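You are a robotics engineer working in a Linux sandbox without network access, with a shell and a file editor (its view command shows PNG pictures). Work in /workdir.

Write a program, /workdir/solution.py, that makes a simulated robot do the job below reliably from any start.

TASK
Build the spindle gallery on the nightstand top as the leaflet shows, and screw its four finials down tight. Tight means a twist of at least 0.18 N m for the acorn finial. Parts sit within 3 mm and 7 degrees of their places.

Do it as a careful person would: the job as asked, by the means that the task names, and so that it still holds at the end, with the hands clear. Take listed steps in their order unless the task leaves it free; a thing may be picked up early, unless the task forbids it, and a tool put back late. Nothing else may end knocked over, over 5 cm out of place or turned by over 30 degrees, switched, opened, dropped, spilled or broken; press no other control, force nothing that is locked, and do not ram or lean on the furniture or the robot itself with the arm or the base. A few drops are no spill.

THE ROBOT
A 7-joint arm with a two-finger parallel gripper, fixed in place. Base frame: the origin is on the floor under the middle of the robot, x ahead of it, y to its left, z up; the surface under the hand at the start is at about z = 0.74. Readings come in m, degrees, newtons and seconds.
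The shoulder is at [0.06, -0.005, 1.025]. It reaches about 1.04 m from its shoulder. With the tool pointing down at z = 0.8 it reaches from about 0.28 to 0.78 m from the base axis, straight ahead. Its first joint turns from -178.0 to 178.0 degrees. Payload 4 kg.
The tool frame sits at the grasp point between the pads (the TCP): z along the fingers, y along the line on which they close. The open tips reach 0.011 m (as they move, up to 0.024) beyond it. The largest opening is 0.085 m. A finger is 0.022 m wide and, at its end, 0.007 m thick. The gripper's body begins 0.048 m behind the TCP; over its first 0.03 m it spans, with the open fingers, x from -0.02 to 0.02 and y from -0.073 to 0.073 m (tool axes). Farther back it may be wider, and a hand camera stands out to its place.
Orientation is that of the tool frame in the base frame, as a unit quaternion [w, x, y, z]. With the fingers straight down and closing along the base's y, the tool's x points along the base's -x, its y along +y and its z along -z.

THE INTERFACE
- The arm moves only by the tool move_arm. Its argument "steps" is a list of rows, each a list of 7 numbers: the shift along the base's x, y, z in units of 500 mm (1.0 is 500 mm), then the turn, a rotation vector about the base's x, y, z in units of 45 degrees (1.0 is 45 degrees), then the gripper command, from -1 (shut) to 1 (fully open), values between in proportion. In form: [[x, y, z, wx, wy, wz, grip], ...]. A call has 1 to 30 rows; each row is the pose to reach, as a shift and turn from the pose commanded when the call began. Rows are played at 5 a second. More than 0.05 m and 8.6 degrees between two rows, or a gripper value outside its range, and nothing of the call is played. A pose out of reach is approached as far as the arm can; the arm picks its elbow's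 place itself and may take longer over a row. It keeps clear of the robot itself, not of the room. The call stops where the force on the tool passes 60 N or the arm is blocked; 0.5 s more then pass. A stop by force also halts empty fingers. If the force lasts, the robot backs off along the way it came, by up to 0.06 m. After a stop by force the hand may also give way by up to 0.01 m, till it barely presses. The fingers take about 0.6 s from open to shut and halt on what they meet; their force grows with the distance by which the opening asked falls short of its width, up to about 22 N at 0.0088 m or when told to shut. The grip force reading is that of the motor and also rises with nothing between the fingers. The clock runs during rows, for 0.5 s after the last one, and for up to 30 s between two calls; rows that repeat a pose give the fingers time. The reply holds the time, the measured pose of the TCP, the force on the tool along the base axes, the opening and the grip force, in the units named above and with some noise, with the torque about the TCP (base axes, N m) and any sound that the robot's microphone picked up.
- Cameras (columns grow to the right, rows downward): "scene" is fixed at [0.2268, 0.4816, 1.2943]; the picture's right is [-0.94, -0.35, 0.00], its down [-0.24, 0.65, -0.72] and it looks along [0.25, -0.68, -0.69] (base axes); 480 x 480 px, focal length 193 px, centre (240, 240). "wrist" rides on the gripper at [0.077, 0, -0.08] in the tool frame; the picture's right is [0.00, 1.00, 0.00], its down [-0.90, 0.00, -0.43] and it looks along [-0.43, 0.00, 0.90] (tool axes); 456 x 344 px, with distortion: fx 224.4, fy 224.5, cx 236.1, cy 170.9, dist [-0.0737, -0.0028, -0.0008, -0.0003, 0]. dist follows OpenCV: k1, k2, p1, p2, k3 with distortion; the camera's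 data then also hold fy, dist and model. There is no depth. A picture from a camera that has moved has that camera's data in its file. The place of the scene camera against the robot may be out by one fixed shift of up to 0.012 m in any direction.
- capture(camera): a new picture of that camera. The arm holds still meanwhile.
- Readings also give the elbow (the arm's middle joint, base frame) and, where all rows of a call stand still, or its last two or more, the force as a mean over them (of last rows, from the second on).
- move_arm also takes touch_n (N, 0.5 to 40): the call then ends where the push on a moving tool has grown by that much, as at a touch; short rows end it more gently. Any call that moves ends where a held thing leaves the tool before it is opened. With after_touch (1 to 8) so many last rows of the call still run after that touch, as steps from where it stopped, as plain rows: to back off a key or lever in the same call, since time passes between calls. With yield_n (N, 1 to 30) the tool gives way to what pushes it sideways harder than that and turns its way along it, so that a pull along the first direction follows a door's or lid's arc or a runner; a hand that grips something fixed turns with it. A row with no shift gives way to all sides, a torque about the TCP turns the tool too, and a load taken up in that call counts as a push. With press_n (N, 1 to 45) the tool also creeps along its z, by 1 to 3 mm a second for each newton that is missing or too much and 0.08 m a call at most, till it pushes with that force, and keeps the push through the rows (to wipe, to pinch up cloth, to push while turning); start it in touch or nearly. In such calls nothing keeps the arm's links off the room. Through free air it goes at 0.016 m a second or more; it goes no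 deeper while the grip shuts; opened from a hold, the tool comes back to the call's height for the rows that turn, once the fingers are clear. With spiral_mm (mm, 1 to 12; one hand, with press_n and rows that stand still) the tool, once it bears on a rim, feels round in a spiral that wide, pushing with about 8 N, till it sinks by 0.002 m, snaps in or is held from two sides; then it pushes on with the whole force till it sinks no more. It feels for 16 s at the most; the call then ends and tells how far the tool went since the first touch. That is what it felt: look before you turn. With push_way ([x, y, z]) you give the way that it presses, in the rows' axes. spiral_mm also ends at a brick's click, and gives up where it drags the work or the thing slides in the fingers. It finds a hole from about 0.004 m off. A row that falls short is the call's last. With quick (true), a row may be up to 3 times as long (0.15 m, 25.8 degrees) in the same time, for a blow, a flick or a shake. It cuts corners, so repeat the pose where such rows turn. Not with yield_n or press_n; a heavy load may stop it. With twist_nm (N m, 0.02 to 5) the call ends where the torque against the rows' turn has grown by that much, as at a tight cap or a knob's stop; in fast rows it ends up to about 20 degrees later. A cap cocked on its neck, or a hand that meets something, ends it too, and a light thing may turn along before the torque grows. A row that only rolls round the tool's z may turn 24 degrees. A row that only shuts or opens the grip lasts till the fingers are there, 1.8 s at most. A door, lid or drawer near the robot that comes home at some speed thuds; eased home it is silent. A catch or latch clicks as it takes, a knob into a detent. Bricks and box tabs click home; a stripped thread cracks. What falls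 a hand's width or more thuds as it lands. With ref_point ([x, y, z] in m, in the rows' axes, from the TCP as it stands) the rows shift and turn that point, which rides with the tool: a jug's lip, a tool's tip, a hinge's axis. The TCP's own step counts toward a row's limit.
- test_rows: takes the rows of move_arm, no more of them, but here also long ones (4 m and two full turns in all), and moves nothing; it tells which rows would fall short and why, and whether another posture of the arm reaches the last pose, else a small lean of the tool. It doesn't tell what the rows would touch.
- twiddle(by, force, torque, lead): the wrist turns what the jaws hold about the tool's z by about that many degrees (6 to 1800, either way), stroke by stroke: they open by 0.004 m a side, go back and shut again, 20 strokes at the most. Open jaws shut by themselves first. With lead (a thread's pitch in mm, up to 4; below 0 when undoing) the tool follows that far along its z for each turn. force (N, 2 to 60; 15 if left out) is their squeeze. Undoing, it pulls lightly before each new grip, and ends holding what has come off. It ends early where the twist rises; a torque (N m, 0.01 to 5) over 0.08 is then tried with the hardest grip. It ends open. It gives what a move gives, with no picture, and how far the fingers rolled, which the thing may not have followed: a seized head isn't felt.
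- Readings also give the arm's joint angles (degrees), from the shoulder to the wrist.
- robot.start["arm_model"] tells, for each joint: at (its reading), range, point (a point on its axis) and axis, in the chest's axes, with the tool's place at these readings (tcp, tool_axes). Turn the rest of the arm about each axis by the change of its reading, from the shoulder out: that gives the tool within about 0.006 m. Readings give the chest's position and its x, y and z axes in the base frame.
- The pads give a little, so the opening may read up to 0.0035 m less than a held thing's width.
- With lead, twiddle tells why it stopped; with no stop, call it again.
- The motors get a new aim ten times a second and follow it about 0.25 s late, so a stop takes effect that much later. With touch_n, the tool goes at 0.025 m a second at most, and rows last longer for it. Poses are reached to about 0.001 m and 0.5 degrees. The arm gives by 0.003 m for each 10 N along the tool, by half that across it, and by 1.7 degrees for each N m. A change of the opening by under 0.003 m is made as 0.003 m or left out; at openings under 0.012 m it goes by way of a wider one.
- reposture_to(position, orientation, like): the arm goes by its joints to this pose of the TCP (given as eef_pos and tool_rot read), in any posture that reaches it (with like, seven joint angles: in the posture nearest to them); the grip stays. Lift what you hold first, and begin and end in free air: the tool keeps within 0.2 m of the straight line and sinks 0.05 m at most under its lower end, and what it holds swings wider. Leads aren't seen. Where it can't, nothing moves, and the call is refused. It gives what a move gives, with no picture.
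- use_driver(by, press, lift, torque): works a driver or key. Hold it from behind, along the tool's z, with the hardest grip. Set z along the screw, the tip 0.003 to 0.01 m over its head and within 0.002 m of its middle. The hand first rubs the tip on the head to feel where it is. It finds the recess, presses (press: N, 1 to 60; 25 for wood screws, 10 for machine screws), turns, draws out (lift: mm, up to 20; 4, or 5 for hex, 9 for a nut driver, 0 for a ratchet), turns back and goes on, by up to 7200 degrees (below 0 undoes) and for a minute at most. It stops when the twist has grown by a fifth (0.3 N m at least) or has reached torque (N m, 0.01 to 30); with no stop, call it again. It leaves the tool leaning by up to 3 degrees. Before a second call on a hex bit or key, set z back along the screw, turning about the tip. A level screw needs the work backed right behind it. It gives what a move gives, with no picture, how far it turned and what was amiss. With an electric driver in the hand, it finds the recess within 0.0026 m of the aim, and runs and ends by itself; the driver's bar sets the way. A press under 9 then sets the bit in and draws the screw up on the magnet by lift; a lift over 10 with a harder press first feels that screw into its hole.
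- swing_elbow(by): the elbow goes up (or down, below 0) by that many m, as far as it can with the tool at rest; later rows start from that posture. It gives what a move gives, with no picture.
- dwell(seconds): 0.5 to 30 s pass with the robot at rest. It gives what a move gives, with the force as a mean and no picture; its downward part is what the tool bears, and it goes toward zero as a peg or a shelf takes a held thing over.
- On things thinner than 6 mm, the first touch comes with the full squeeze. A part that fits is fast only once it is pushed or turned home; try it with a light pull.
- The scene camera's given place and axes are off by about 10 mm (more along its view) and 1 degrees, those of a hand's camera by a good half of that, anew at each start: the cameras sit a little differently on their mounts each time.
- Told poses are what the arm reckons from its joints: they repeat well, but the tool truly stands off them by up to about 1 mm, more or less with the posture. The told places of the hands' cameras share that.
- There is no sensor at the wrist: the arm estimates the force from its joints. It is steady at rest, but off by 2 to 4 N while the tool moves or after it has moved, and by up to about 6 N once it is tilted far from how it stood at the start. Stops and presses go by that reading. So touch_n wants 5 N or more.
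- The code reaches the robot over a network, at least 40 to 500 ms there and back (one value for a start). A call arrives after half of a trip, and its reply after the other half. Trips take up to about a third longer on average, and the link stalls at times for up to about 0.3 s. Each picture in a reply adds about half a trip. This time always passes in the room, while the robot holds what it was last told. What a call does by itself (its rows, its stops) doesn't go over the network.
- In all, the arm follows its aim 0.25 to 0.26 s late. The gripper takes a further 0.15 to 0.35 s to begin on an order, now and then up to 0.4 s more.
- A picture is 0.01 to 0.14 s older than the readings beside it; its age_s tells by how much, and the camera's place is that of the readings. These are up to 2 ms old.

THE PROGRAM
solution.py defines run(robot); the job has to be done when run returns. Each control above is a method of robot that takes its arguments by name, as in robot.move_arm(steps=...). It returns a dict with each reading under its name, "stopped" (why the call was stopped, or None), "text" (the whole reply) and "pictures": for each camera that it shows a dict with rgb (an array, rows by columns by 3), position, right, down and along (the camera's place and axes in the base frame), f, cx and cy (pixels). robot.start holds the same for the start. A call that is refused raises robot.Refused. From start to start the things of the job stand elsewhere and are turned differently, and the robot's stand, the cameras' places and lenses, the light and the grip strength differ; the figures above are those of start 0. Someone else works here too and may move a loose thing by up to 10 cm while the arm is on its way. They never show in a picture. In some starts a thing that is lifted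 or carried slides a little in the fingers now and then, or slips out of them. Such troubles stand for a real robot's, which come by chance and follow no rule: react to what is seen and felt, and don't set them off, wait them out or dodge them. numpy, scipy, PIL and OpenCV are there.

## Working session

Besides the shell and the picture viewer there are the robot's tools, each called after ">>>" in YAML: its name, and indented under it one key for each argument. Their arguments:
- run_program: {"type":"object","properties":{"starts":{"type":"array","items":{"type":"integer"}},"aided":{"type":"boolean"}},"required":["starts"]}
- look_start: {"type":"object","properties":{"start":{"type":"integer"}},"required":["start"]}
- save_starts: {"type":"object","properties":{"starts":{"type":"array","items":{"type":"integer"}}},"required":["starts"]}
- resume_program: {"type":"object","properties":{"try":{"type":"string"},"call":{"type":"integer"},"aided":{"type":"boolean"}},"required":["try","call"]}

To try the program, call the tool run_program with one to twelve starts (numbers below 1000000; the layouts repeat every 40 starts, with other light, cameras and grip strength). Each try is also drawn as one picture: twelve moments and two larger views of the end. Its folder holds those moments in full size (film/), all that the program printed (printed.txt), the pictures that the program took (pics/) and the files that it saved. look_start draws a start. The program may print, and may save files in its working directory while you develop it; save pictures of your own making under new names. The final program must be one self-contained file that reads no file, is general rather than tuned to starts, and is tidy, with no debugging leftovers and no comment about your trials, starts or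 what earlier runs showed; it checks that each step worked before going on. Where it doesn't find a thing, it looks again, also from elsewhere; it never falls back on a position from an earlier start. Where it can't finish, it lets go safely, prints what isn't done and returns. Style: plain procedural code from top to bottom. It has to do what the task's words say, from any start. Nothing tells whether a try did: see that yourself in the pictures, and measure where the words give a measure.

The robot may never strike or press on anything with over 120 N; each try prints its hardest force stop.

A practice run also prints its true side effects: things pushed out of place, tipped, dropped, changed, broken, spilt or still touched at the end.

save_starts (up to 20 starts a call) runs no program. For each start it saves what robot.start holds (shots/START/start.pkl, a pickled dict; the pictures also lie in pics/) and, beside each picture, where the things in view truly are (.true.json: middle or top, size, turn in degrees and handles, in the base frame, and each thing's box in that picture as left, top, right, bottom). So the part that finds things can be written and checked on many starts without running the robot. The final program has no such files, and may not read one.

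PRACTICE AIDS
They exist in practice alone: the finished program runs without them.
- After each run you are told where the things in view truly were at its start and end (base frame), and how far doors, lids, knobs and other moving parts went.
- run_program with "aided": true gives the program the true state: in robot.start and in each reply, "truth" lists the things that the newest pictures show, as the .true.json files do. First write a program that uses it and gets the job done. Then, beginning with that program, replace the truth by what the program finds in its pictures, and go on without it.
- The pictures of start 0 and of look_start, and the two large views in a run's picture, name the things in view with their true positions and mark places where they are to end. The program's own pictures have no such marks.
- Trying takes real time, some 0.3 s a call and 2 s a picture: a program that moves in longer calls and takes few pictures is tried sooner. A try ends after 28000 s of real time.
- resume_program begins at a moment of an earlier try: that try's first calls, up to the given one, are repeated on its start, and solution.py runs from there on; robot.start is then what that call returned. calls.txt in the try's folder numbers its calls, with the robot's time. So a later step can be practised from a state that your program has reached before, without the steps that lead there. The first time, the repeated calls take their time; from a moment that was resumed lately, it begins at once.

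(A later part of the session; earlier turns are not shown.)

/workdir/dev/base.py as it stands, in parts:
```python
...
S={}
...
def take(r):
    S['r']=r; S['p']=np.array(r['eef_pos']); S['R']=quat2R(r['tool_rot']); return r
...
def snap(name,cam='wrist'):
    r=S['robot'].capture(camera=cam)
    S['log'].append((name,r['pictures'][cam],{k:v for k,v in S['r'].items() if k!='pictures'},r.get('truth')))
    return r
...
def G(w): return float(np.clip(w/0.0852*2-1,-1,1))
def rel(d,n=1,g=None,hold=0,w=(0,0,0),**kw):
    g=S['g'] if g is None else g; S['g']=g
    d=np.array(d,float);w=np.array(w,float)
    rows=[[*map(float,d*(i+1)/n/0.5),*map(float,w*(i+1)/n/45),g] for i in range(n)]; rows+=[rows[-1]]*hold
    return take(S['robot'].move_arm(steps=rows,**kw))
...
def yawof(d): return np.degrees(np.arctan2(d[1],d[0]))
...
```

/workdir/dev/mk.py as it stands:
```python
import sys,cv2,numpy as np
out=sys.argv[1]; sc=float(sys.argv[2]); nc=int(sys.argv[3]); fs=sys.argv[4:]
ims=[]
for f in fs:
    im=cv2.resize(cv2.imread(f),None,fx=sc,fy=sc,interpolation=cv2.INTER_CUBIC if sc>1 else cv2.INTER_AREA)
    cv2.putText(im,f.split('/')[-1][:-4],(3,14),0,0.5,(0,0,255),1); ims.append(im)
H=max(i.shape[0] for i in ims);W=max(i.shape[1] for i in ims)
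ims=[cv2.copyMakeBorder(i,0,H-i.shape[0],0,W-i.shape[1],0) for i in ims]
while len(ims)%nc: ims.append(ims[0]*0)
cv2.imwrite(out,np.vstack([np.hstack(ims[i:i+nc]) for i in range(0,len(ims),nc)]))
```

>>> resume_program:
  try: "010_start0"
  call: 505
  aided: true

```text
start 0: the program ran to its end; ended at 1461 s after 125 calls; force stops 0; side effects: none; picture: runs/011_start0/film.png
truly, at the start (base frame, m): nightstand top middle [0.492, 0.109, 0.787], turned -94.0 degrees; corner post middle [0.529, -0.34, 0.765], turned 30.0 degrees; corner post middle [0.313, -0.436, 0.765], turned -121.0 degrees; corner post middle [0.277, -0.248, 0.765], turned 37.0 degrees; corner post middle [0.319, -0.071, 0.765], turned 179.0 degrees; turned spindle middle [0.345, 0.42, 0.783], turned -90.0 degrees; turned spindle middle [0.345, 0.375, 0.783], turned -90.0 degrees; turned spindle middle [0.345, 0.33, 0.783], turned -90.0 degrees; turned spindle middle [0.39, 0.42, 0.783], turned -90.0 degrees; turned spindle middle [0.39, 0.375, 0.783], turned -90.0 degrees; turned spindle middle [0.39, 0.33, 0.783], turned -90.0 degrees; turned spindle middle [0.435, 0.42, 0.783], turned -90.0 degrees; turned spindle middle [0.435, 0.375, 0.783], turned -90.0 degrees; turned spindle middle [0.435, 0.33, 0.783], turned -90.0 degrees; long rail middle [0.33, 0.109, 0.748], turned -77.0 degrees; short rail middle [0.433, -0.094, 0.748], turned -2.0 degrees
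truly, at the end (base frame, m): nightstand top middle [0.491, 0.11, 0.787], turned -96.0 degrees; corner post middle [0.549, -0.031, 0.783], turned 29.0 degrees; corner post middle [0.577, 0.238, 0.783], turned -121.0 degrees; corner post middle [0.406, -0.016, 0.783], turned 33.0 degrees; corner post middle [0.433, 0.252, 0.783], turned 177.0 degrees; turned spindle middle [0.529, 0.242, 0.783], turned -96.0 degrees; turned spindle middle [0.481, 0.247, 0.783], turned -95.0 degrees; turned spindle middle [0.554, 0.014, 0.783], turned -6.0 degrees; turned spindle middle [0.558, 0.059, 0.783], turned -6.0 degrees; turned spindle middle [0.567, 0.148, 0.783], turned -6.0 degrees; turned spindle middle [0.572, 0.193, 0.783], turned -3.0 degrees; long rail middle [0.563, 0.103, 0.816], turned -96.0 degrees; short rail middle [0.478, -0.024, 0.816], turned -6.0 degrees; short rail middle [0.505, 0.245, 0.816], turned -6.0 degrees; acorn finial middle [0.576, 0.237, 0.839], turned 75.0 degrees; acorn finial middle [0.549, -0.031, 0.839], turned -149.0 degrees
54 -1.1929 -4.2   ]
z=0.8566 xy=[0.5748, 0.2378] F=[-0.5, 0.0, -1.1] M=[-0.09, -0.02, 0.05] o=0.0384 g=0.1 st=None  [ 0.1854 -1.1929 -5.8   ] 989.8 ['strokes: 6'] ['chest axes', 'fingers rolled', 'strokes']
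z=0.8545 xy=[0.5747, 0.2373] F=[-0.4, 0.6, 0.3] M=[-0.14, 0.01, 0.13] o=0.0384 g=0.2 st=None  [ 0.0854 -1.6929 -7.9   ] 1049.8 ['strokes: 6'] ['chest axes', 'fingers rolled', 'strokes']
z=0.8526 xy=[0.5755, 0.237] F=[0.0, -0.4, -0.4] M=[-0.12, -0.1, -0.02] o=0.0384 g=0.1 st=None  [ 0.8854 -1.9929 -9.8   ] 1110.1 ['strokes: 6'] ['chest axes', 'fingers rolled', 'strokes']
z=0.8525 xy=[0.5753, 0.2369] F=[0.3, 1.5, 0.3] M=[-0.26, 0.04, 0.15] o=0.0384 g=0.2 st=the twist at the wrist rose to the torque asked for  [ 0.6854 -2.0929 -9.9   ] 1123.1 ['strokes: 2', 'stopped: the twist at the wrist rose to the torque asked for'] ['chest axes', 'fingers rolled', 'strokes']
[('nightstand top', [0.492, 0.108, 0.787], -95.0)]
r 13.873381614685059 -0.1870587287163365 0.07808273134466637
[ 0.6099 -0.0927  0.754 ]
z=0.7676 xy=[0.61, -0.0936] F=[0.7, 1.3, -0.7] M=[-0.27, 0.1, 0.12] o=0.0255 g=21.1 st=None 
(7, array([ 0. , -0.5,  0.4]))
z=0.8615 xy=[0.4117, -0.0199] F=[-1.2, -0.3, 0.2] M=[-0.11, -0.2, 0.28] o=0.0255 g=21.8 st=stopped in row 9: the force on the tool changed by as much as was asked; the commanded pose now lies on the row's line, as far along as the tool got  [ 1.0146 -0.5071 -0.2   ]
z=0.8599 xy=[0.4099, -0.0206] F=[-0.2, 0.5, 1.1] M=[0.01, -0.06, 0.11] o=0.0384 g=0.1 st=None  [-0.7854 -1.2071 -1.8   ] 1225.4 ['strokes: 6'] ['chest axes', 'fingers rolled', 'strokes']
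z=0.8585 xy=[0.4098, -0.0213] F=[-0.1, 1.5, 1.2] M=[-0.18, 0.03, 0.09] o=0.0384 g=0.0 st=None  [-0.8854 -1.9071 -3.2   ] 1285.8 ['strokes: 5'] ['chest axes', 'fingers rolled', 'strokes']
z=0.8573 xy=[0.4093, -0.0202] F=[-0.5, 0.4, 2.0] M=[-0.19, -0.15, 0.06] o=0.0384 g=0.2 st=None  [-1.3854 -0.8071 -4.4   ] 1346.4 ['strokes: 5'] ['chest axes', 'fingers rolled', 'strokes']
z=0.8595 xy=[0.406, -0.0171] F=[-0.1, 0.2, 1.5] M=[-0.09, 0.1, 0.22] o=0.0393 g=0.0 st=None  [-4.6854  2.2929 -2.2   ] 1411.4 ['strokes: 6'] ['chest axes', 'fingers rolled', 'strokes']
z=0.8607 xy=[0.4061, -0.0166] F=[0.7, 0.0, -0.5] M=[-0.01, 0.07, 0.05] o=0.0396 g=0.1 st=the twist at the wrist rose to the torque asked for  [-4.5854  2.7929 -1.    ] 1458.0 ['strokes: 6', 'stopped: the twist at the wrist rose to the torque asked for'] ['chest axes', 'fingers rolled', 'strokes']
[('nightstand top', [0.491, 0.11, 0.787], -96.0)]
```

```bash
cd /workdir; cat runs/011_start0/printed.txt | head -12
```

```text
r 13.831259727478027 -0.06565124272749995 -0.00666594385038799
[ 0.5906 -0.1995  0.754 ]
z=0.7679 xy=[0.5906, -0.2003] F=[-0.3, 0.3, -0.3] M=[-0.17, -0.12, 0.09] o=0.0261 g=22.1 st=None 
(0, array([ 0. ,  0. , -0.5]))
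z=0.8575 xy=[0.5537, -0.0302] F=[-0.2, -1.2, 0.6] M=[0.16, -0.04, 0.09] o=0.0261 g=21.9 st=stopped in row 15: the force on the tool changed by as much as was asked; the commanded pose now lies on the row's line, as far along as the tool got  [-0.5763  0.04   -4.4   ]
z=0.8556 xy=[0.5542, -0.031] F=[-0.3, 1.0, -0.6] M=[-0.34, -0.08, 0.11] o=0.0387 g=0.1 st=None  [-0.0763 -0.76   -6.3   ] 767.3 ['strokes: 6'] ['chest axes', 'fingers rolled', 'strokes']
z=0.8535 xy=[0.5533, -0.0325] F=[0.4, -0.3, -0.1] M=[0.07, -0.03, 0.19] o=0.0387 g=0.0 st=None  [-0.9763 -2.26   -8.4   ] 840.1 ['strokes: 6'] ['chest axes', 'fingers rolled', 'strokes']
z=0.8527 xy=[0.5536, -0.0324] F=[-0.8, 0.2, -0.8] M=[-0.17, -0.06, 0.01] o=0.0396 g=0.0 st=the twist at the wrist rose to the torque asked for  [-0.6763 -2.16   -9.2   ] 889.4 ['strokes: 5', 'stopped: the twist at the wrist rose to the torque asked for'] ['chest axes', 'fingers rolled', 'strokes']
[('nightstand top', [0.492, 0.108, 0.787], -95.0)]
r 13.869124412536621 0.07760826522767506 0.08391391405574611
[ 0.3994 -0.3626  0.754 ]
z=0.7684 xy=[0.3997, -0.3633] F=[0.6, 0.6, -0.9] M=[-0.1, -0.01, 0.09] o=0.0252 g=21.8 st=None 
```

```bash
cd /workdir; sed -n 13,15p runs/011_start0/printed.txt | cut -c1-250; python3 dev/mk.py dev/o.png 0.9 4 $(ls runs/011_start0/pics/*wrist.png | tail -n 28 | sed -n '2,5p;8p;12p;18p;22p;23p;25,28p' | head -12); cat runs/011_start0/calls.txt | grep -n twiddle | head -3
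```

```text
(7, array([-0.1, -0.9,  1.2]))
z=0.8582 xy=[0.575, 0.2378] F=[-1.1, -1.5, 0.5] M=[0.26, -0.06, 0.21] o=0.0252 g=22.1 st=stopped in row 15: the force on the tool changed by as much as was asked; the commanded pose now lies on the row's line, as far along as the tool got  [ 0.3854 -
z=0.8566 xy=[0.5748, 0.2378] F=[-0.5, 0.0, -1.1] M=[-0.09, -0.02, 0.05] o=0.0384 g=0.1 st=None  [ 0.1854 -1.1929 -5.8   ] 989.8 ['strokes: 6'] ['chest axes', 'fingers rolled', 'strokes']
532:532 767.3 s twiddle
534:534 840.1 s twiddle
536:536 889.4 s twiddle
```

View /workdir/dev/o.png

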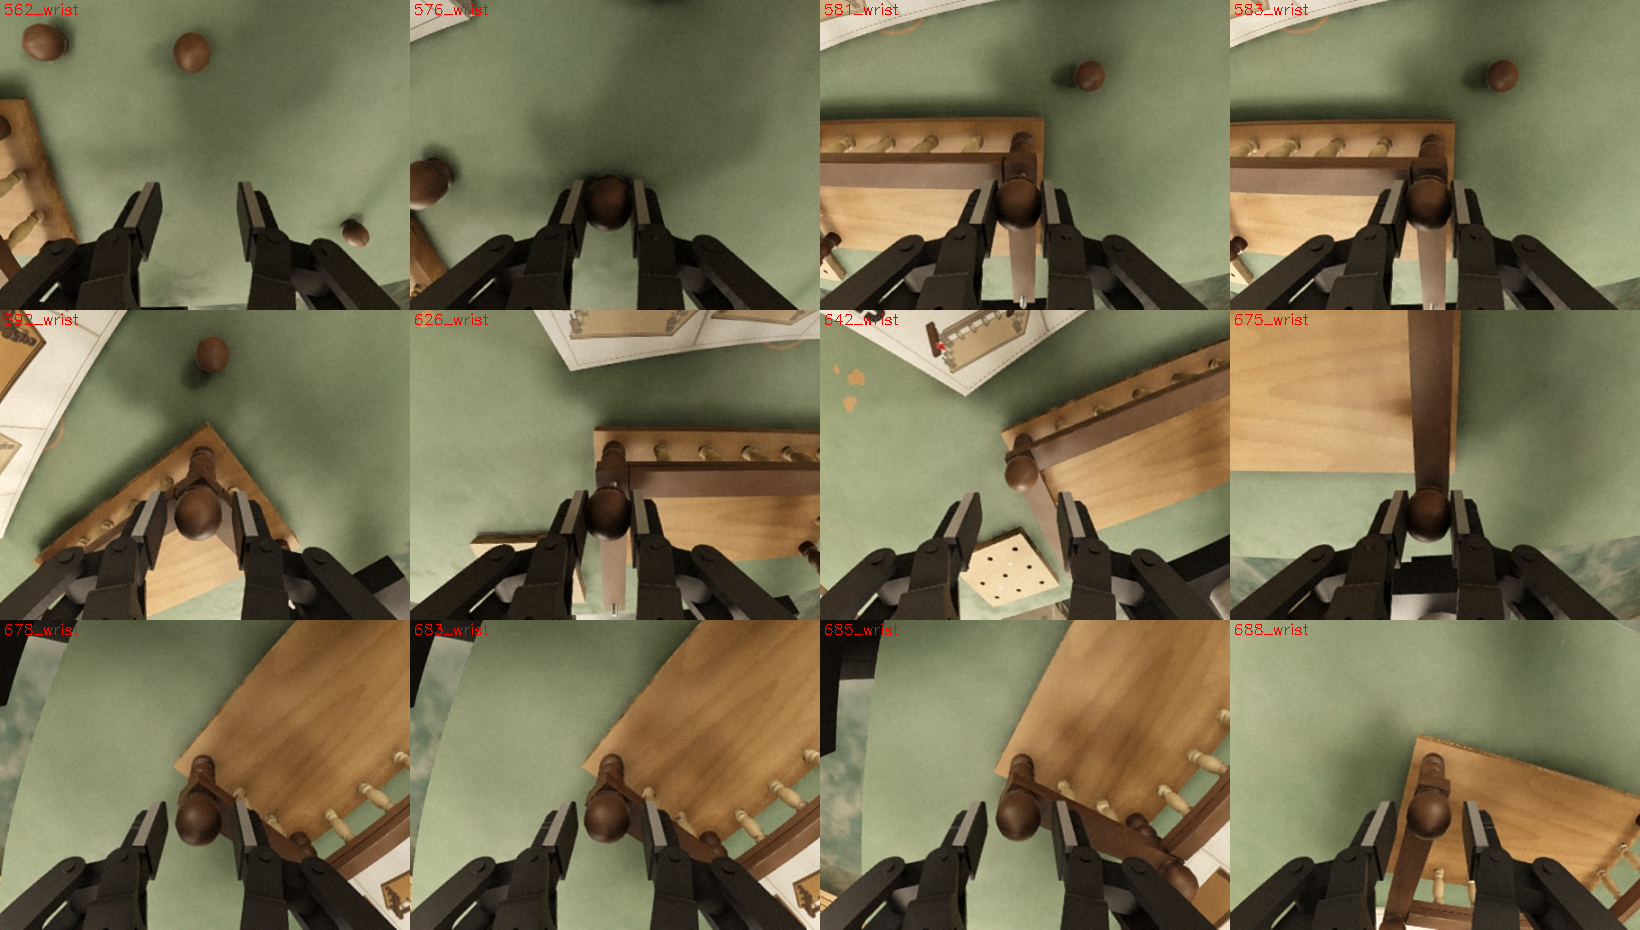

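View /workdir/runs/011_start0/film.png

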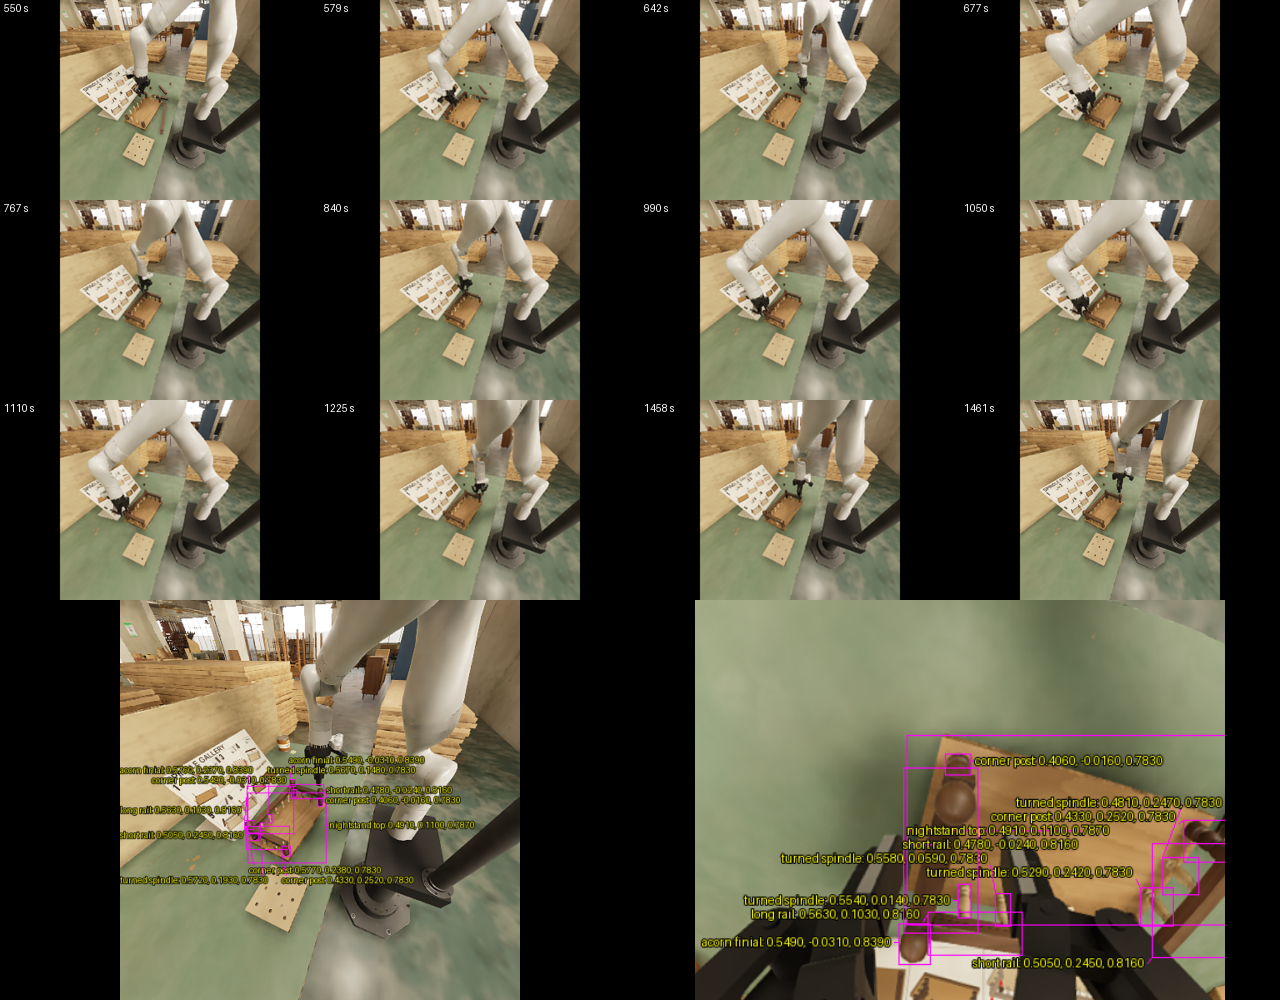

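```bash
cd /workdir; cat dev/base.py > solution.py; cat >> solution.py <<'E'
def run(robot):
    S['robot']=robot; S['g']=G(0.04); S['log']=[]; r=take(robot.dwell(seconds=0.5)); print(r['text'])
    def roll(a,n=1,**kw):
        r=rel([0,0,0],n,w=[0,0,-a],hold=2,**kw); print(a,round(yawof(S['R'][:,0]),1),r['joint angles'][6],r['moment'],r['wrist_force'],r['opening'],[x for x in r['text'].split('\n')[12:] if 'chest' not in x]); return r
    def top():
        r=snap('x'); print([(t['name'],t['centre'],t['yaw']) for t in r['truth'] if t['name'] in('acorn finial','nightstand top')])
    print('free'); top()
    for a in (-2,-2,-2,2,2,2): roll(a)
    r=rel([0,0,0],g=-1); print('shut',r['moment'])
    for i in range(16): roll(1.5)
    top()
    print('back')
    for i in range(16): roll(-1.5)
    top()
    print('fwd')
    for i in range(10): roll(5,2)
    top()
E
```

```text
(no output)
```

>>> resume_program:
  try: "011_start0"
  call: 536
  aided: true

```text
start 0: the program ran to its end; ended at 959 s after 54 calls; force stops 0; side effects: gal finial2 is still touched; picture: runs/012_start0/film.png
truly, at the start (base frame, m): nightstand top middle [0.492, 0.109, 0.787], turned -94.0 degrees; corner post middle [0.529, -0.34, 0.765], turned 30.0 degrees; corner post middle [0.313, -0.436, 0.765], turned -121.0 degrees; corner post middle [0.277, -0.248, 0.765], turned 37.0 degrees; corner post middle [0.319, -0.071, 0.765], turned 179.0 degrees; turned spindle middle [0.345, 0.42, 0.783], turned -90.0 degrees; turned spindle middle [0.345, 0.375, 0.783], turned -90.0 degrees; turned spindle middle [0.345, 0.33, 0.783], turned -90.0 degrees; turned spindle middle [0.39, 0.42, 0.783], turned -90.0 degrees; turned spindle middle [0.39, 0.375, 0.783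], turned -90.0 degrees; turned spindle middle [0.39, 0.33, 0.783], turned -90.0 degrees; turned spindle middle [0.435, 0.42, 0.783], turned -90.0 degrees; turned spindle middle [0.435, 0.375, 0.783], turned -90.0 degrees; turned spindle middle [0.435, 0.33, 0.783], turned -90.0 degrees; long rail middle [0.33, 0.109, 0.748], turned -77.0 degrees; short rail middle [0.433, -0.094, 0.748], turned -2.0 degrees
truly, at the end (base frame, m): nightstand top middle [0.492, 0.108, 0.787], turned -95.0 degrees; corner post middle [0.553, -0.032, 0.783], turned 30.0 degrees; corner post middle [0.575, 0.237, 0.783], turned -120.0 degrees; corner post middle [0.41, -0.021, 0.783], turned 35.0 degrees; corner post middle [0.432, 0.249, 0.783], turned 178.0 degrees; turned spindle middle [0.505, -0.029, 0.783], turned -98.0 degrees; turned spindle middle [0.457, -0.025, 0.783], turned -95.0 degrees; turned spindle middle [0.568, 0.147, 0.783], turned -5.0 degrees; turned spindle middle [0.572, 0.192, 0.783], turned -2.0 degrees; long rail middle [0.564, 0.102, 0.816], turned -95.0 degrees; short rail middle [0.481, -0.027, 0.816], turned -5.0 degrees; short rail middle [0.504, 0.242, 0.816], turned -5.0 degrees; acorn finial middle [0.553, -0.033, 0.839], turned -152.0 degrees; acorn finial middle [0.61, -0.094, 0.755], turned 63.0 degrees; leaflet middle [0.764, 0.07, 0.873], turned -85.0 degrees
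.4 -41.4 [0.03, -0.28, 0.3] [-1.6, -0.2, -0.7] 0.0255 []
1.5 -56.7 -42.5 [0.05, -0.09, 0.16] [-1.3, -0.2, -0.5] 0.0255 []
1.5 -58.2 -43.7 [-0.05, -0.28, 0.25] [-1.5, 0.3, 0.0] 0.0261 []
1.5 -59.7 -44.9 [-0.08, -0.29, 0.32] [-1.6, 0.8, 0.1] 0.0261 []
1.5 -61.3 -46.2 [-0.18, -0.21, 0.24] [-0.3, 0.3, -0.4] 0.0261 []
1.5 -62.7 -47.3 [-0.04, -0.23, 0.19] [-0.8, -0.3, -1.1] 0.0261 []
1.5 -64.3 -48.7 [-0.03, -0.28, 0.04] [-0.4, -0.2, -0.9] 0.0261 []
1.5 -65.8 -49.8 [0.07, -0.19, 0.02] [-0.9, -0.3, -0.5] 0.0255 []
[('nightstand top', [0.492, 0.108, 0.787], -95.0), ('acorn finial', [0.553, -0.032, 0.839], -152.0), ('acorn finial', [0.61, -0.094, 0.755], 63.0)]
back
-1.5 -65.0 -49.2 [0.1, -0.09, -0.16] [-0.8, 0.3, -0.2] 0.0261 []
-1.5 -63.3 -47.6 [0.16, -0.14, -0.06] [-1.3, 0.4, 0.6] 0.0261 []
-1.5 -61.8 -46.4 [-0.08, 0.05, 0.07] [-0.4, 0.1, 0.7] 0.0261 []
-1.5 -60.3 -45.2 [-0.01, -0.01, 0.0] [-1.3, 0.7, 1.2] 0.0261 []
-1.5 -58.7 -43.9 [-0.2, 0.05, -0.01] [-1.1, 1.4, 1.0] 0.0261 []
-1.5 -57.1 -42.7 [-0.2, -0.1, -0.02] [-0.9, 1.3, 0.6] 0.0255 []
-1.5 -55.7 -41.6 [-0.14, 0.06, 0.01] [-0.3, 1.8, 1.8] 0.0255 []
-1.5 -54.2 -40.2 [-0.24, -0.06, 0.06] [0.2, 2.0, 0.8] 0.0255 []
-1.5 -52.6 -38.9 [-0.31, 0.03, 0.08] [0.0, 1.8, 0.7] 0.0255 []
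-1.5 -50.9 -37.6 [-0.2, 0.03, 0.18] [-0.6, 1.1, 2.1] 0.0255 []
-1.5 -49.8 -36.8 [-0.14, -0.09, 0.2] [-0.3, 0.8, 1.0] 0.0252 []
-1.5 -48.2 -35.3 [-0.18, 0.03, -0.14] [0.7, 0.4, 0.0] 0.0252 []
-1.5 -46.5 -34.1 [-0.05, -0.06, -0.1] [-0.7, 0.6, 1.1] 0.0252 []
-1.5 -45.1 -33.0 [-0.08, 0.0, 0.01] [0.8, -0.1, -0.3] 0.0252 []
-1.5 -43.7 -31.9 [0.22, -0.07, 0.03] [-0.1, 0.0, -0.7] 0.0252 []
-1.5 -42.5 -30.7 [0.1, -0.1, -0.08] [0.0, -0.2, -0.2] 0.0252 []
[('nightstand top', [0.492, 0.108, 0.787], -95.0)]
fwd
5 -46.8 -34.1 [0.02, 0.13, 0.34] [-0.4, -0.4, -0.5] 0.0252 []
5 -51.8 -38.2 [0.09, -0.04, 0.07] [0.0, -1.5, 1.0] 0.0255 []
5 -56.7 -42.3 [0.22, 0.05, 0.2] [-0.9, -1.3, 0.1] 0.0261 []
5 -61.8 -46.4 [0.01, 0.36, 0.05] [-0.3, -1.9, -0.2] 0.0261 []
5 -67.2 -50.9 [-0.2, 0.1, 0.09] [0.8, 1.3, -1.2] 0.0255 []
5 -71.9 -54.9 [0.09, 0.13, 0.03] [0.4, 2.0, 0.5] 0.0252 []
5 -76.9 -58.9 [0.0, 0.08, 0.14] [-0.6, -0.1, 0.3] 0.0252 []
5 -81.6 -62.8 [-0.2, 0.03, 0.26] [-0.3, -0.1, 1.0] 0.0255 []
5 -86.9 -67.2 [-0.03, -0.05, 0.18] [-0.1, 0.4, 0.9] 0.0255 []
5 -91.9 -71.5 [0.06, -0.14, 0.3] [-1.1, 0.0, 1.1] 0.0261 []
[('nightstand top', [0.492, 0.108, 0.787], -95.0), ('acorn finial', [0.553, -0.033, 0.839], -152.0), ('acorn finial', [0.61, -0.094, 0.755], 63.0)]
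```

```bash
cd /workdir; cat runs/012_start0/printed.txt | head -50
```

```text
clock: 890.6
eef_pos: [0.5538, -0.0321, 0.8524]
tool_rot: [-0.005, 0.934, -0.358, -0.002]
wrist_force: [-0.9, 0.2, -0.8]
mean force: [-0.84, 0.25, -0.81]
moment: [-0.18, -0.08, 0.02]
opening: 0.0396
grip_force: 0.2
joint angles: [2.5, 36.9, 10.8, 92.9, -9.1, 51.1, -30.2]
elbow: [0.314, 0.006, 1.36]
chest position: [0.0001, -0.0001, 1.0249]
chest axes: [[1.0, 0.0, 0.0], [0.0, 1.0, 0.0], [0.0, 0.0, 1.0]]
free
[('nightstand top', [0.492, 0.108, 0.787], -95.0), ('acorn finial', [0.553, -0.032, 0.839], -148.0), ('acorn finial', [0.61, -0.094, 0.755], 63.0)]
-2 -40.2 -28.7 [0.08, -0.17, 0.06] [-1.3, -0.3, -0.6] 0.0396 []
-2 -38.1 -27.0 [0.06, -0.14, 0.05] [-1.3, -0.9, -0.1] 0.0396 []
-2 -36.2 -25.5 [0.09, -0.04, 0.07] [-0.9, -0.8, -0.1] 0.0396 []
2 -37.9 -26.9 [0.16, -0.2, 0.13] [-0.5, -0.6, 0.1] 0.0396 []
2 -39.9 -28.5 [0.01, -0.09, 0.12] [-0.1, -0.7, 0.1] 0.0396 []
2 -41.9 -30.1 [0.11, 0.0, 0.12] [-0.4, -1.1, 0.1] 0.0396 []
shut [0.02, 0.07, 0.24]
1.5 -43.2 -31.2 [-0.01, -0.1, 0.16] [-0.2, -1.6, 0.5] 0.0249 []
1.5 -44.6 -32.4 [0.11, -0.25, 0.16] [-0.3, -1.2, 0.6] 0.0252 []
1.5 -46.2 -33.7 [0.11, -0.23, 0.16] [-1.7, -1.0, 0.8] 0.0252 []
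1.5 -47.7 -35.0 [0.05, -0.3, 0.28] [-1.3, -0.9, -0.3] 0.0252 []
1.5 -49.2 -36.2 [-0.02, -0.18, 0.35] [-0.4, -1.0, -0.2] 0.0252 []
1.5 -50.6 -37.3 [0.12, -0.29, 0.23] [-1.7, -1.1, -0.1] 0.0255 []
1.5 -52.3 -38.8 [0.06, -0.22, 0.24] [-1.6, -0.2, 0.5] 0.0255 []
1.5 -53.6 -39.9 [0.05, -0.49, 0.23] [-1.7, -0.4, 0.0] 0.0255 []
1.5 -55.4 -41.4 [0.03, -0.28, 0.3] [-1.6, -0.2, -0.7] 0.0255 []
1.5 -56.7 -42.5 [0.05, -0.09, 0.16] [-1.3, -0.2, -0.5] 0.0255 []
1.5 -58.2 -43.7 [-0.05, -0.28, 0.25] [-1.5, 0.3, 0.0] 0.0261 []
1.5 -59.7 -44.9 [-0.08, -0.29, 0.32] [-1.6, 0.8, 0.1] 0.0261 []
1.5 -61.3 -46.2 [-0.18, -0.21, 0.24] [-0.3, 0.3, -0.4] 0.0261 []
1.5 -62.7 -47.3 [-0.04, -0.23, 0.19] [-0.8, -0.3, -1.1] 0.0261 []
1.5 -64.3 -48.7 [-0.03, -0.28, 0.04] [-0.4, -0.2, -0.9] 0.0261 []
1.5 -65.8 -49.8 [0.07, -0.19, 0.02] [-0.9, -0.3, -0.5] 0.0255 []
[('nightstand top', [0.492, 0.108, 0.787], -95.0), ('acorn finial', [0.553, -0.032, 0.839], -152.0), ('acorn finial', [0.61, -0.094, 0.755], 63.0)]
back
-1.5 -65.0 -49.2 [0.1, -0.09, -0.16] [-0.8, 0.3, -0.2] 0.0261 []
-1.5 -63.3 -47.6 [0.16, -0.14, -0.06] [-1.3, 0.4, 0.6] 0.0261 []
-1.5 -61.8 -46.4 [-0.08, 0.05, 0.07] [-0.4, 0.1, 0.7] 0.0261 []
-1.5 -60.3 -45.2 [-0.01, -0.01, 0.0] [-1.3, 0.7, 1.2] 0.0261 []
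-1.5 -58.7 -43.9 [-0.2, 0.05, -0.01] [-1.1, 1.4, 1.0] 0.0261 []
-1.5 -57.1 -42.7 [-0.2, -0.1, -0.02] [-0.9, 1.3, 0.6] 0.0255 []
-1.5 -55.7 -41.6 [-0.14, 0.06, 0.01] [-0.3, 1.8, 1.8] 0.0255 []
-1.5 -54.2 -40.2 [-0.24, -0.06, 0.06] [0.2, 2.0, 0.8] 0.0255 []
-1.5 -52.6 -38.9 [-0.31, 0.03, 0.08] [0.0, 1.8, 0.7] 0.0255 []
-1.5 -50.9 -37.6 [-0.2, 0.03, 0.18] [-0.6, 1.1, 2.1] 0.0255 []
-1.5 -49.8 -36.8 [-0.14, -0.09, 0.2] [-0.3, 0.8, 1.0] 0.0252 []
```

```bash
cd /workdir; cat dev/base.py > solution.py; cat >> solution.py <<'E'
def run(robot):
    S['robot']=robot; S['g']=G(0.04); S['log']=[]; r=take(robot.dwell(seconds=0.5))
    def top():
        r=snap('x'); return [(t['name'][:5],t['centre'],t['yaw']) for t in r['truth'] if t['name'] in('acorn finial','nightstand top') and t['centre'][2]>.78]
    def roll(a,n=1,**kw):
        y=yawof(S['R'][:,0]); r=rel([0,0,0],n,w=[0,0,-a],**kw); print('  ',a,kw,'turned',round(y-yawof(S['R'][:,0]),1),r['moment'][2],r['opening'],(r['stopped'] or '')[:50]); return y-yawof(S['R'][:,0])
    print('free',top())
    for t in (0.03,0.06,0.1,0.15):
        a=roll(30,10,twist_nm=t); roll(-a,3)
    for t in (0.1,0.2,0.25,0.3,0.35,0.4,0.5):
        rel([0,0,0],g=-1); a=roll(40,14,twist_nm=t); rel([0,0,0],g=G(0.04)); roll(-a,3); print(top())
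    for t in (0.25,0.3,0.4,0.6):
        r=take(robot.twiddle(by=120,force=20,torque=t,lead=1.0)); print(t,r['clock'],r['text'].split('\n')[11:],top())
    r=take(robot.twiddle(by=-90,force=40,lead=-1.0)); print(t,r['clock'],r['text'].split('\n')[11:],top())
    for t in (0.03,0.06,0.1,0.15,0.2,0.25,0.3):
        r=take(robot.twiddle(by=120,force=20,torque=t,lead=1.0)); print(t,r['clock'],r['text'].split('\n')[11:],top())
E
```

```text
(no output)
```

>>> resume_program:
  try: "011_start0"
  call: 536
  aided: true

```text
start 0: the program ran to its end; ended at 1131 s after 69 calls; force stops 0; side effects: none; picture: runs/013_start0/film.png
truly, at the start (base frame, m): nightstand top middle [0.492, 0.109, 0.787], turned -94.0 degrees; corner post middle [0.529, -0.34, 0.765], turned 30.0 degrees; corner post middle [0.313, -0.436, 0.765], turned -121.0 degrees; corner post middle [0.277, -0.248, 0.765], turned 37.0 degrees; corner post middle [0.319, -0.071, 0.765], turned 179.0 degrees; turned spindle middle [0.345, 0.42, 0.783], turned -90.0 degrees; turned spindle middle [0.345, 0.375, 0.783], turned -90.0 degrees; turned spindle middle [0.345, 0.33, 0.783], turned -90.0 degrees; turned spindle middle [0.39, 0.42, 0.783], turned -90.0 degrees; turned spindle middle [0.39, 0.375, 0.783], turned -90.0 degrees; turned spindle middle [0.39, 0.33, 0.783], turned -90.0 degrees; turned spindle middle [0.435, 0.42, 0.783], turned -90.0 degrees; turned spindle middle [0.435, 0.375, 0.783], turned -90.0 degrees; turned spindle middle [0.435, 0.33, 0.783], turned -90.0 degrees; long rail middle [0.33, 0.109, 0.748], turned -77.0 degrees; short rail middle [0.433, -0.094, 0.748], turned -2.0 degrees
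truly, at the end (base frame, m): nightstand top middle [0.491, 0.107, 0.787], turned -95.0 degrees; corner post middle [0.55, -0.033, 0.783], turned 30.0 degrees; corner post middle [0.575, 0.236, 0.783], turned -120.0 degrees; corner post middle [0.407, -0.02, 0.783], turned 34.0 degrees; corner post middle [0.432, 0.249, 0.783], turned 178.0 degrees; turned spindle middle [0.503, -0.029, 0.783], turned -99.0 degrees; turned spindle middle [0.455, -0.025, 0.783], turned -96.0 degrees; turned spindle middle [0.527, 0.239, 0.783], turned -95.0 degrees; turned spindle middle [0.567, 0.146, 0.783], turned -5.0 degrees; turned spindle middle [0.571, 0.191, 0.783], turned -2.0 degrees; long rail middle [0.563, 0.101, 0.816], turned -95.0 degrees; short rail middle [0.479, -0.027, 0.816], turned -5.0 degrees; short rail middle [0.504, 0.242, 0.816], turned -5.0 degrees; acorn finial middle [0.697, -0.236, 0.755], turned 164.0 degrees; acorn finial middle [0.55, -0.034, 0.839], turned -152.0 degrees; acorn finial middle [0.61, -0.094, 0.755], turned 63.0 degrees
, 'stopped: the twist at the wrist rose to the torque asked for'] [('night', [0.492, 0.108, 0.787], -95.0), ('acorn', [0.553, -0.033, 0.839], -152.0)]
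0.3 974.2 ['chest axes: [[1.0, 0.0, 0.0], [0.0, 1.0, 0.0], [0.0, 0.0, 1.0]]', 'fingers rolled: 120.0', 'strokes: 2'] [('night', [0.492, 0.108, 0.787], -95.0)]
0.4 993.3 ['chest axes: [[1.0, 0.0, 0.0], [0.0, 1.0, 0.0], [0.0, 0.0, 1.0]]', 'fingers rolled: 120.0', 'strokes: 2'] [('night', [0.492, 0.108, 0.787], -95.0)]
0.6 1009.5 ['chest axes: [[1.0, 0.0, 0.0], [0.0, 1.0, 0.0], [0.0, 0.0, 1.0]]', 'fingers rolled: 120.0', 'strokes: 2'] [('night', [0.492, 0.108, 0.787], -95.0)]
0.6 1025.3 ['chest axes: [[1.0, 0.0, 0.0], [0.0, 1.0, 0.0], [0.0, 0.0, 1.0]]', 'fingers rolled: -90.0', 'strokes: 3'] [('night', [0.492, 0.108, 0.787], -95.0), ('acorn', [0.551, -0.033, 0.839], -68.0)]
0.03 1039.3 ['chest axes: [[1.0, 0.0, 0.0], [0.0, 1.0, 0.0], [0.0, 0.0, 1.0]]', 'fingers rolled: 30.0', 'strokes: 2', 'stopped: the twist at the wrist rose to the torque asked for'] [('night', [0.491, 0.108, 0.787], -95.0), ('acorn', [0.551, -0.033, 0.839], -107.0)]
0.06 1051.7 ['chest axes: [[1.0, 0.0, 0.0], [0.0, 1.0, 0.0], [0.0, 0.0, 1.0]]', 'fingers rolled: 2.0', 'strokes: 2', 'stopped: the twist at the wrist rose to the torque asked for'] [('night', [0.491, 0.107, 0.787], -95.0), ('acorn', [0.551, -0.033, 0.839], -115.0)]
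0.1 1064.2 ['chest axes: [[1.0, 0.0, 0.0], [0.0, 1.0, 0.0], [0.0, 0.0, 1.0]]', 'fingers rolled: 2.0', 'strokes: 2', 'stopped: the twist at the wrist rose to the torque asked for'] [('night', [0.491, 0.107, 0.787], -95.0)]
0.15 1076.3 ['chest axes: [[1.0, 0.0, 0.0], [0.0, 1.0, 0.0], [0.0, 0.0, 1.0]]', 'fingers rolled: 2.0', 'strokes: 2', 'stopped: the twist at the wrist rose to the torque asked for'] [('night', [0.491, 0.107, 0.787], -95.0)]
0.2 1088.5 ['chest axes: [[1.0, 0.0, 0.0], [0.0, 1.0, 0.0], [0.0, 0.0, 1.0]]', 'fingers rolled: 2.0', 'strokes: 2', 'stopped: the twist at the wrist rose to the torque asked for'] [('night', [0.491, 0.107, 0.787], -95.0)]
0.25 1111.7 ['chest axes: [[1.0, 0.0, 0.0], [0.0, 1.0, 0.0], [0.0, 0.0, 1.0]]', 'fingers rolled: 60.0', 'strokes: 3', 'stopped: the twist at the wrist rose to the torque asked for'] [('night', [0.491, 0.107, 0.787], -95.0), ('acorn', [0.551, -0.033, 0.839], -151.0)]
0.3 1130.1 ['chest axes: [[1.0, 0.0, 0.0], [0.0, 1.0, 0.0], [0.0, 0.0, 1.0]]', 'fingers rolled: 120.0', 'strokes: 3'] [('night', [0.491, 0.107, 0.787], -95.0), ('acorn', [0.55, -0.034, 0.839], -152.0)]
```

```bash
cd /workdir; cat runs/013_start0/printed.txt | head -32
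```

```text
free [('night', [0.492, 0.108, 0.787], -95.0), ('acorn', [0.553, -0.032, 0.839], -148.0)]
   30 {'twist_nm': 0.03} turned 3.4 0.08 0.0393 stopped in row 3: the torque grew by the amount as
   -3.4463657364019014 {} turned -3.2 0.03 0.0393 
   30 {'twist_nm': 0.06} turned 1.6 0.0 0.0396 stopped in row 2: the torque grew by the amount as
   -1.5958742867596527 {} turned -1.7 0.17 0.0396 
   30 {'twist_nm': 0.1} turned 30.1 0.18 0.0393 
   -30.08893752301173 {} turned -30.2 0.04 0.0396 
   30 {'twist_nm': 0.15} turned 11.4 0.15 0.0396 stopped in row 5: the torque grew by the amount as
   -11.442632951191463 {} turned -11.6 0.15 0.0396 
   40 {'twist_nm': 0.1} turned 4.5 0.1 0.0252 stopped in row 3: the torque grew by the amount as
   -4.471303117380245 {} turned -4.6 0.16 0.0405 
[('night', [0.492, 0.108, 0.787], -95.0), ('acorn', [0.553, -0.032, 0.839], -150.0)]
   40 {'twist_nm': 0.2} turned 2.6 -0.03 0.0252 stopped in row 3: the torque grew by the amount as
   -2.575131184304027 {} turned -2.3 0.12 0.0405 
[('night', [0.492, 0.108, 0.787], -95.0), ('acorn', [0.553, -0.032, 0.839], -149.0)]
   40 {'twist_nm': 0.25} turned 4.7 0.05 0.0252 stopped in row 3: the torque grew by the amount as
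   -4.725141007243863 {} turned -4.9 0.15 0.0405 
[('night', [0.492, 0.108, 0.787], -95.0), ('acorn', [0.553, -0.032, 0.839], -149.0)]
   40 {'twist_nm': 0.3} turned 4.8 0.05 0.0252 stopped in row 3: the torque grew by the amount as
   -4.832180495180573 {} turned -4.8 0.07 0.0405 
[('night', [0.492, 0.108, 0.787], -95.0), ('acorn', [0.553, -0.032, 0.839], -150.0)]
   40 {'twist_nm': 0.35} turned 37.8 0.09 0.0252 stopped in row 14: the torque grew by the amount a
   -37.840512770254264 {} turned -37.5 0.13 0.0405 
[('night', [0.492, 0.108, 0.787], -95.0), ('acorn', [0.553, -0.033, 0.839], -151.0)]
   40 {'twist_nm': 0.4} turned 39.4 0.38 0.0255 
   -39.428161942617855 {} turned -39.8 0.12 0.0396 
[('night', [0.492, 0.108, 0.787], -95.0), ('acorn', [0.553, -0.033, 0.839], -151.0)]
   40 {'twist_nm': 0.5} turned 39.5 0.23 0.0255 
   -39.45721921103649 {} turned -39.8 0.08 0.0396 
[('night', [0.492, 0.108, 0.787], -95.0), ('acorn', [0.553, -0.033, 0.839], -152.0)]
0.25 964.5 ['chest axes: [[1.0, 0.0, 0.0], [0.0, 1.0, 0.0], [0.0, 0.0, 1.0]]', 'fingers rolled: 2.0', 'strokes: 2', 'stopped: the twist at the wrist rose to the torque asked for'] [('night', [0.492, 0.108, 0.787], -95.0), ('acorn', [0.553, -0.033, 0.839], -152.0)]
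0.3 974.2 ['chest axes: [[1.0, 0.0, 0.0], [0.0, 1.0, 0.0], [0.0, 0.0, 1.0]]', 'fingers rolled: 120.0', 'strokes: 2'] [('night', [0.492, 0.108, 0.787], -95.0)]
```

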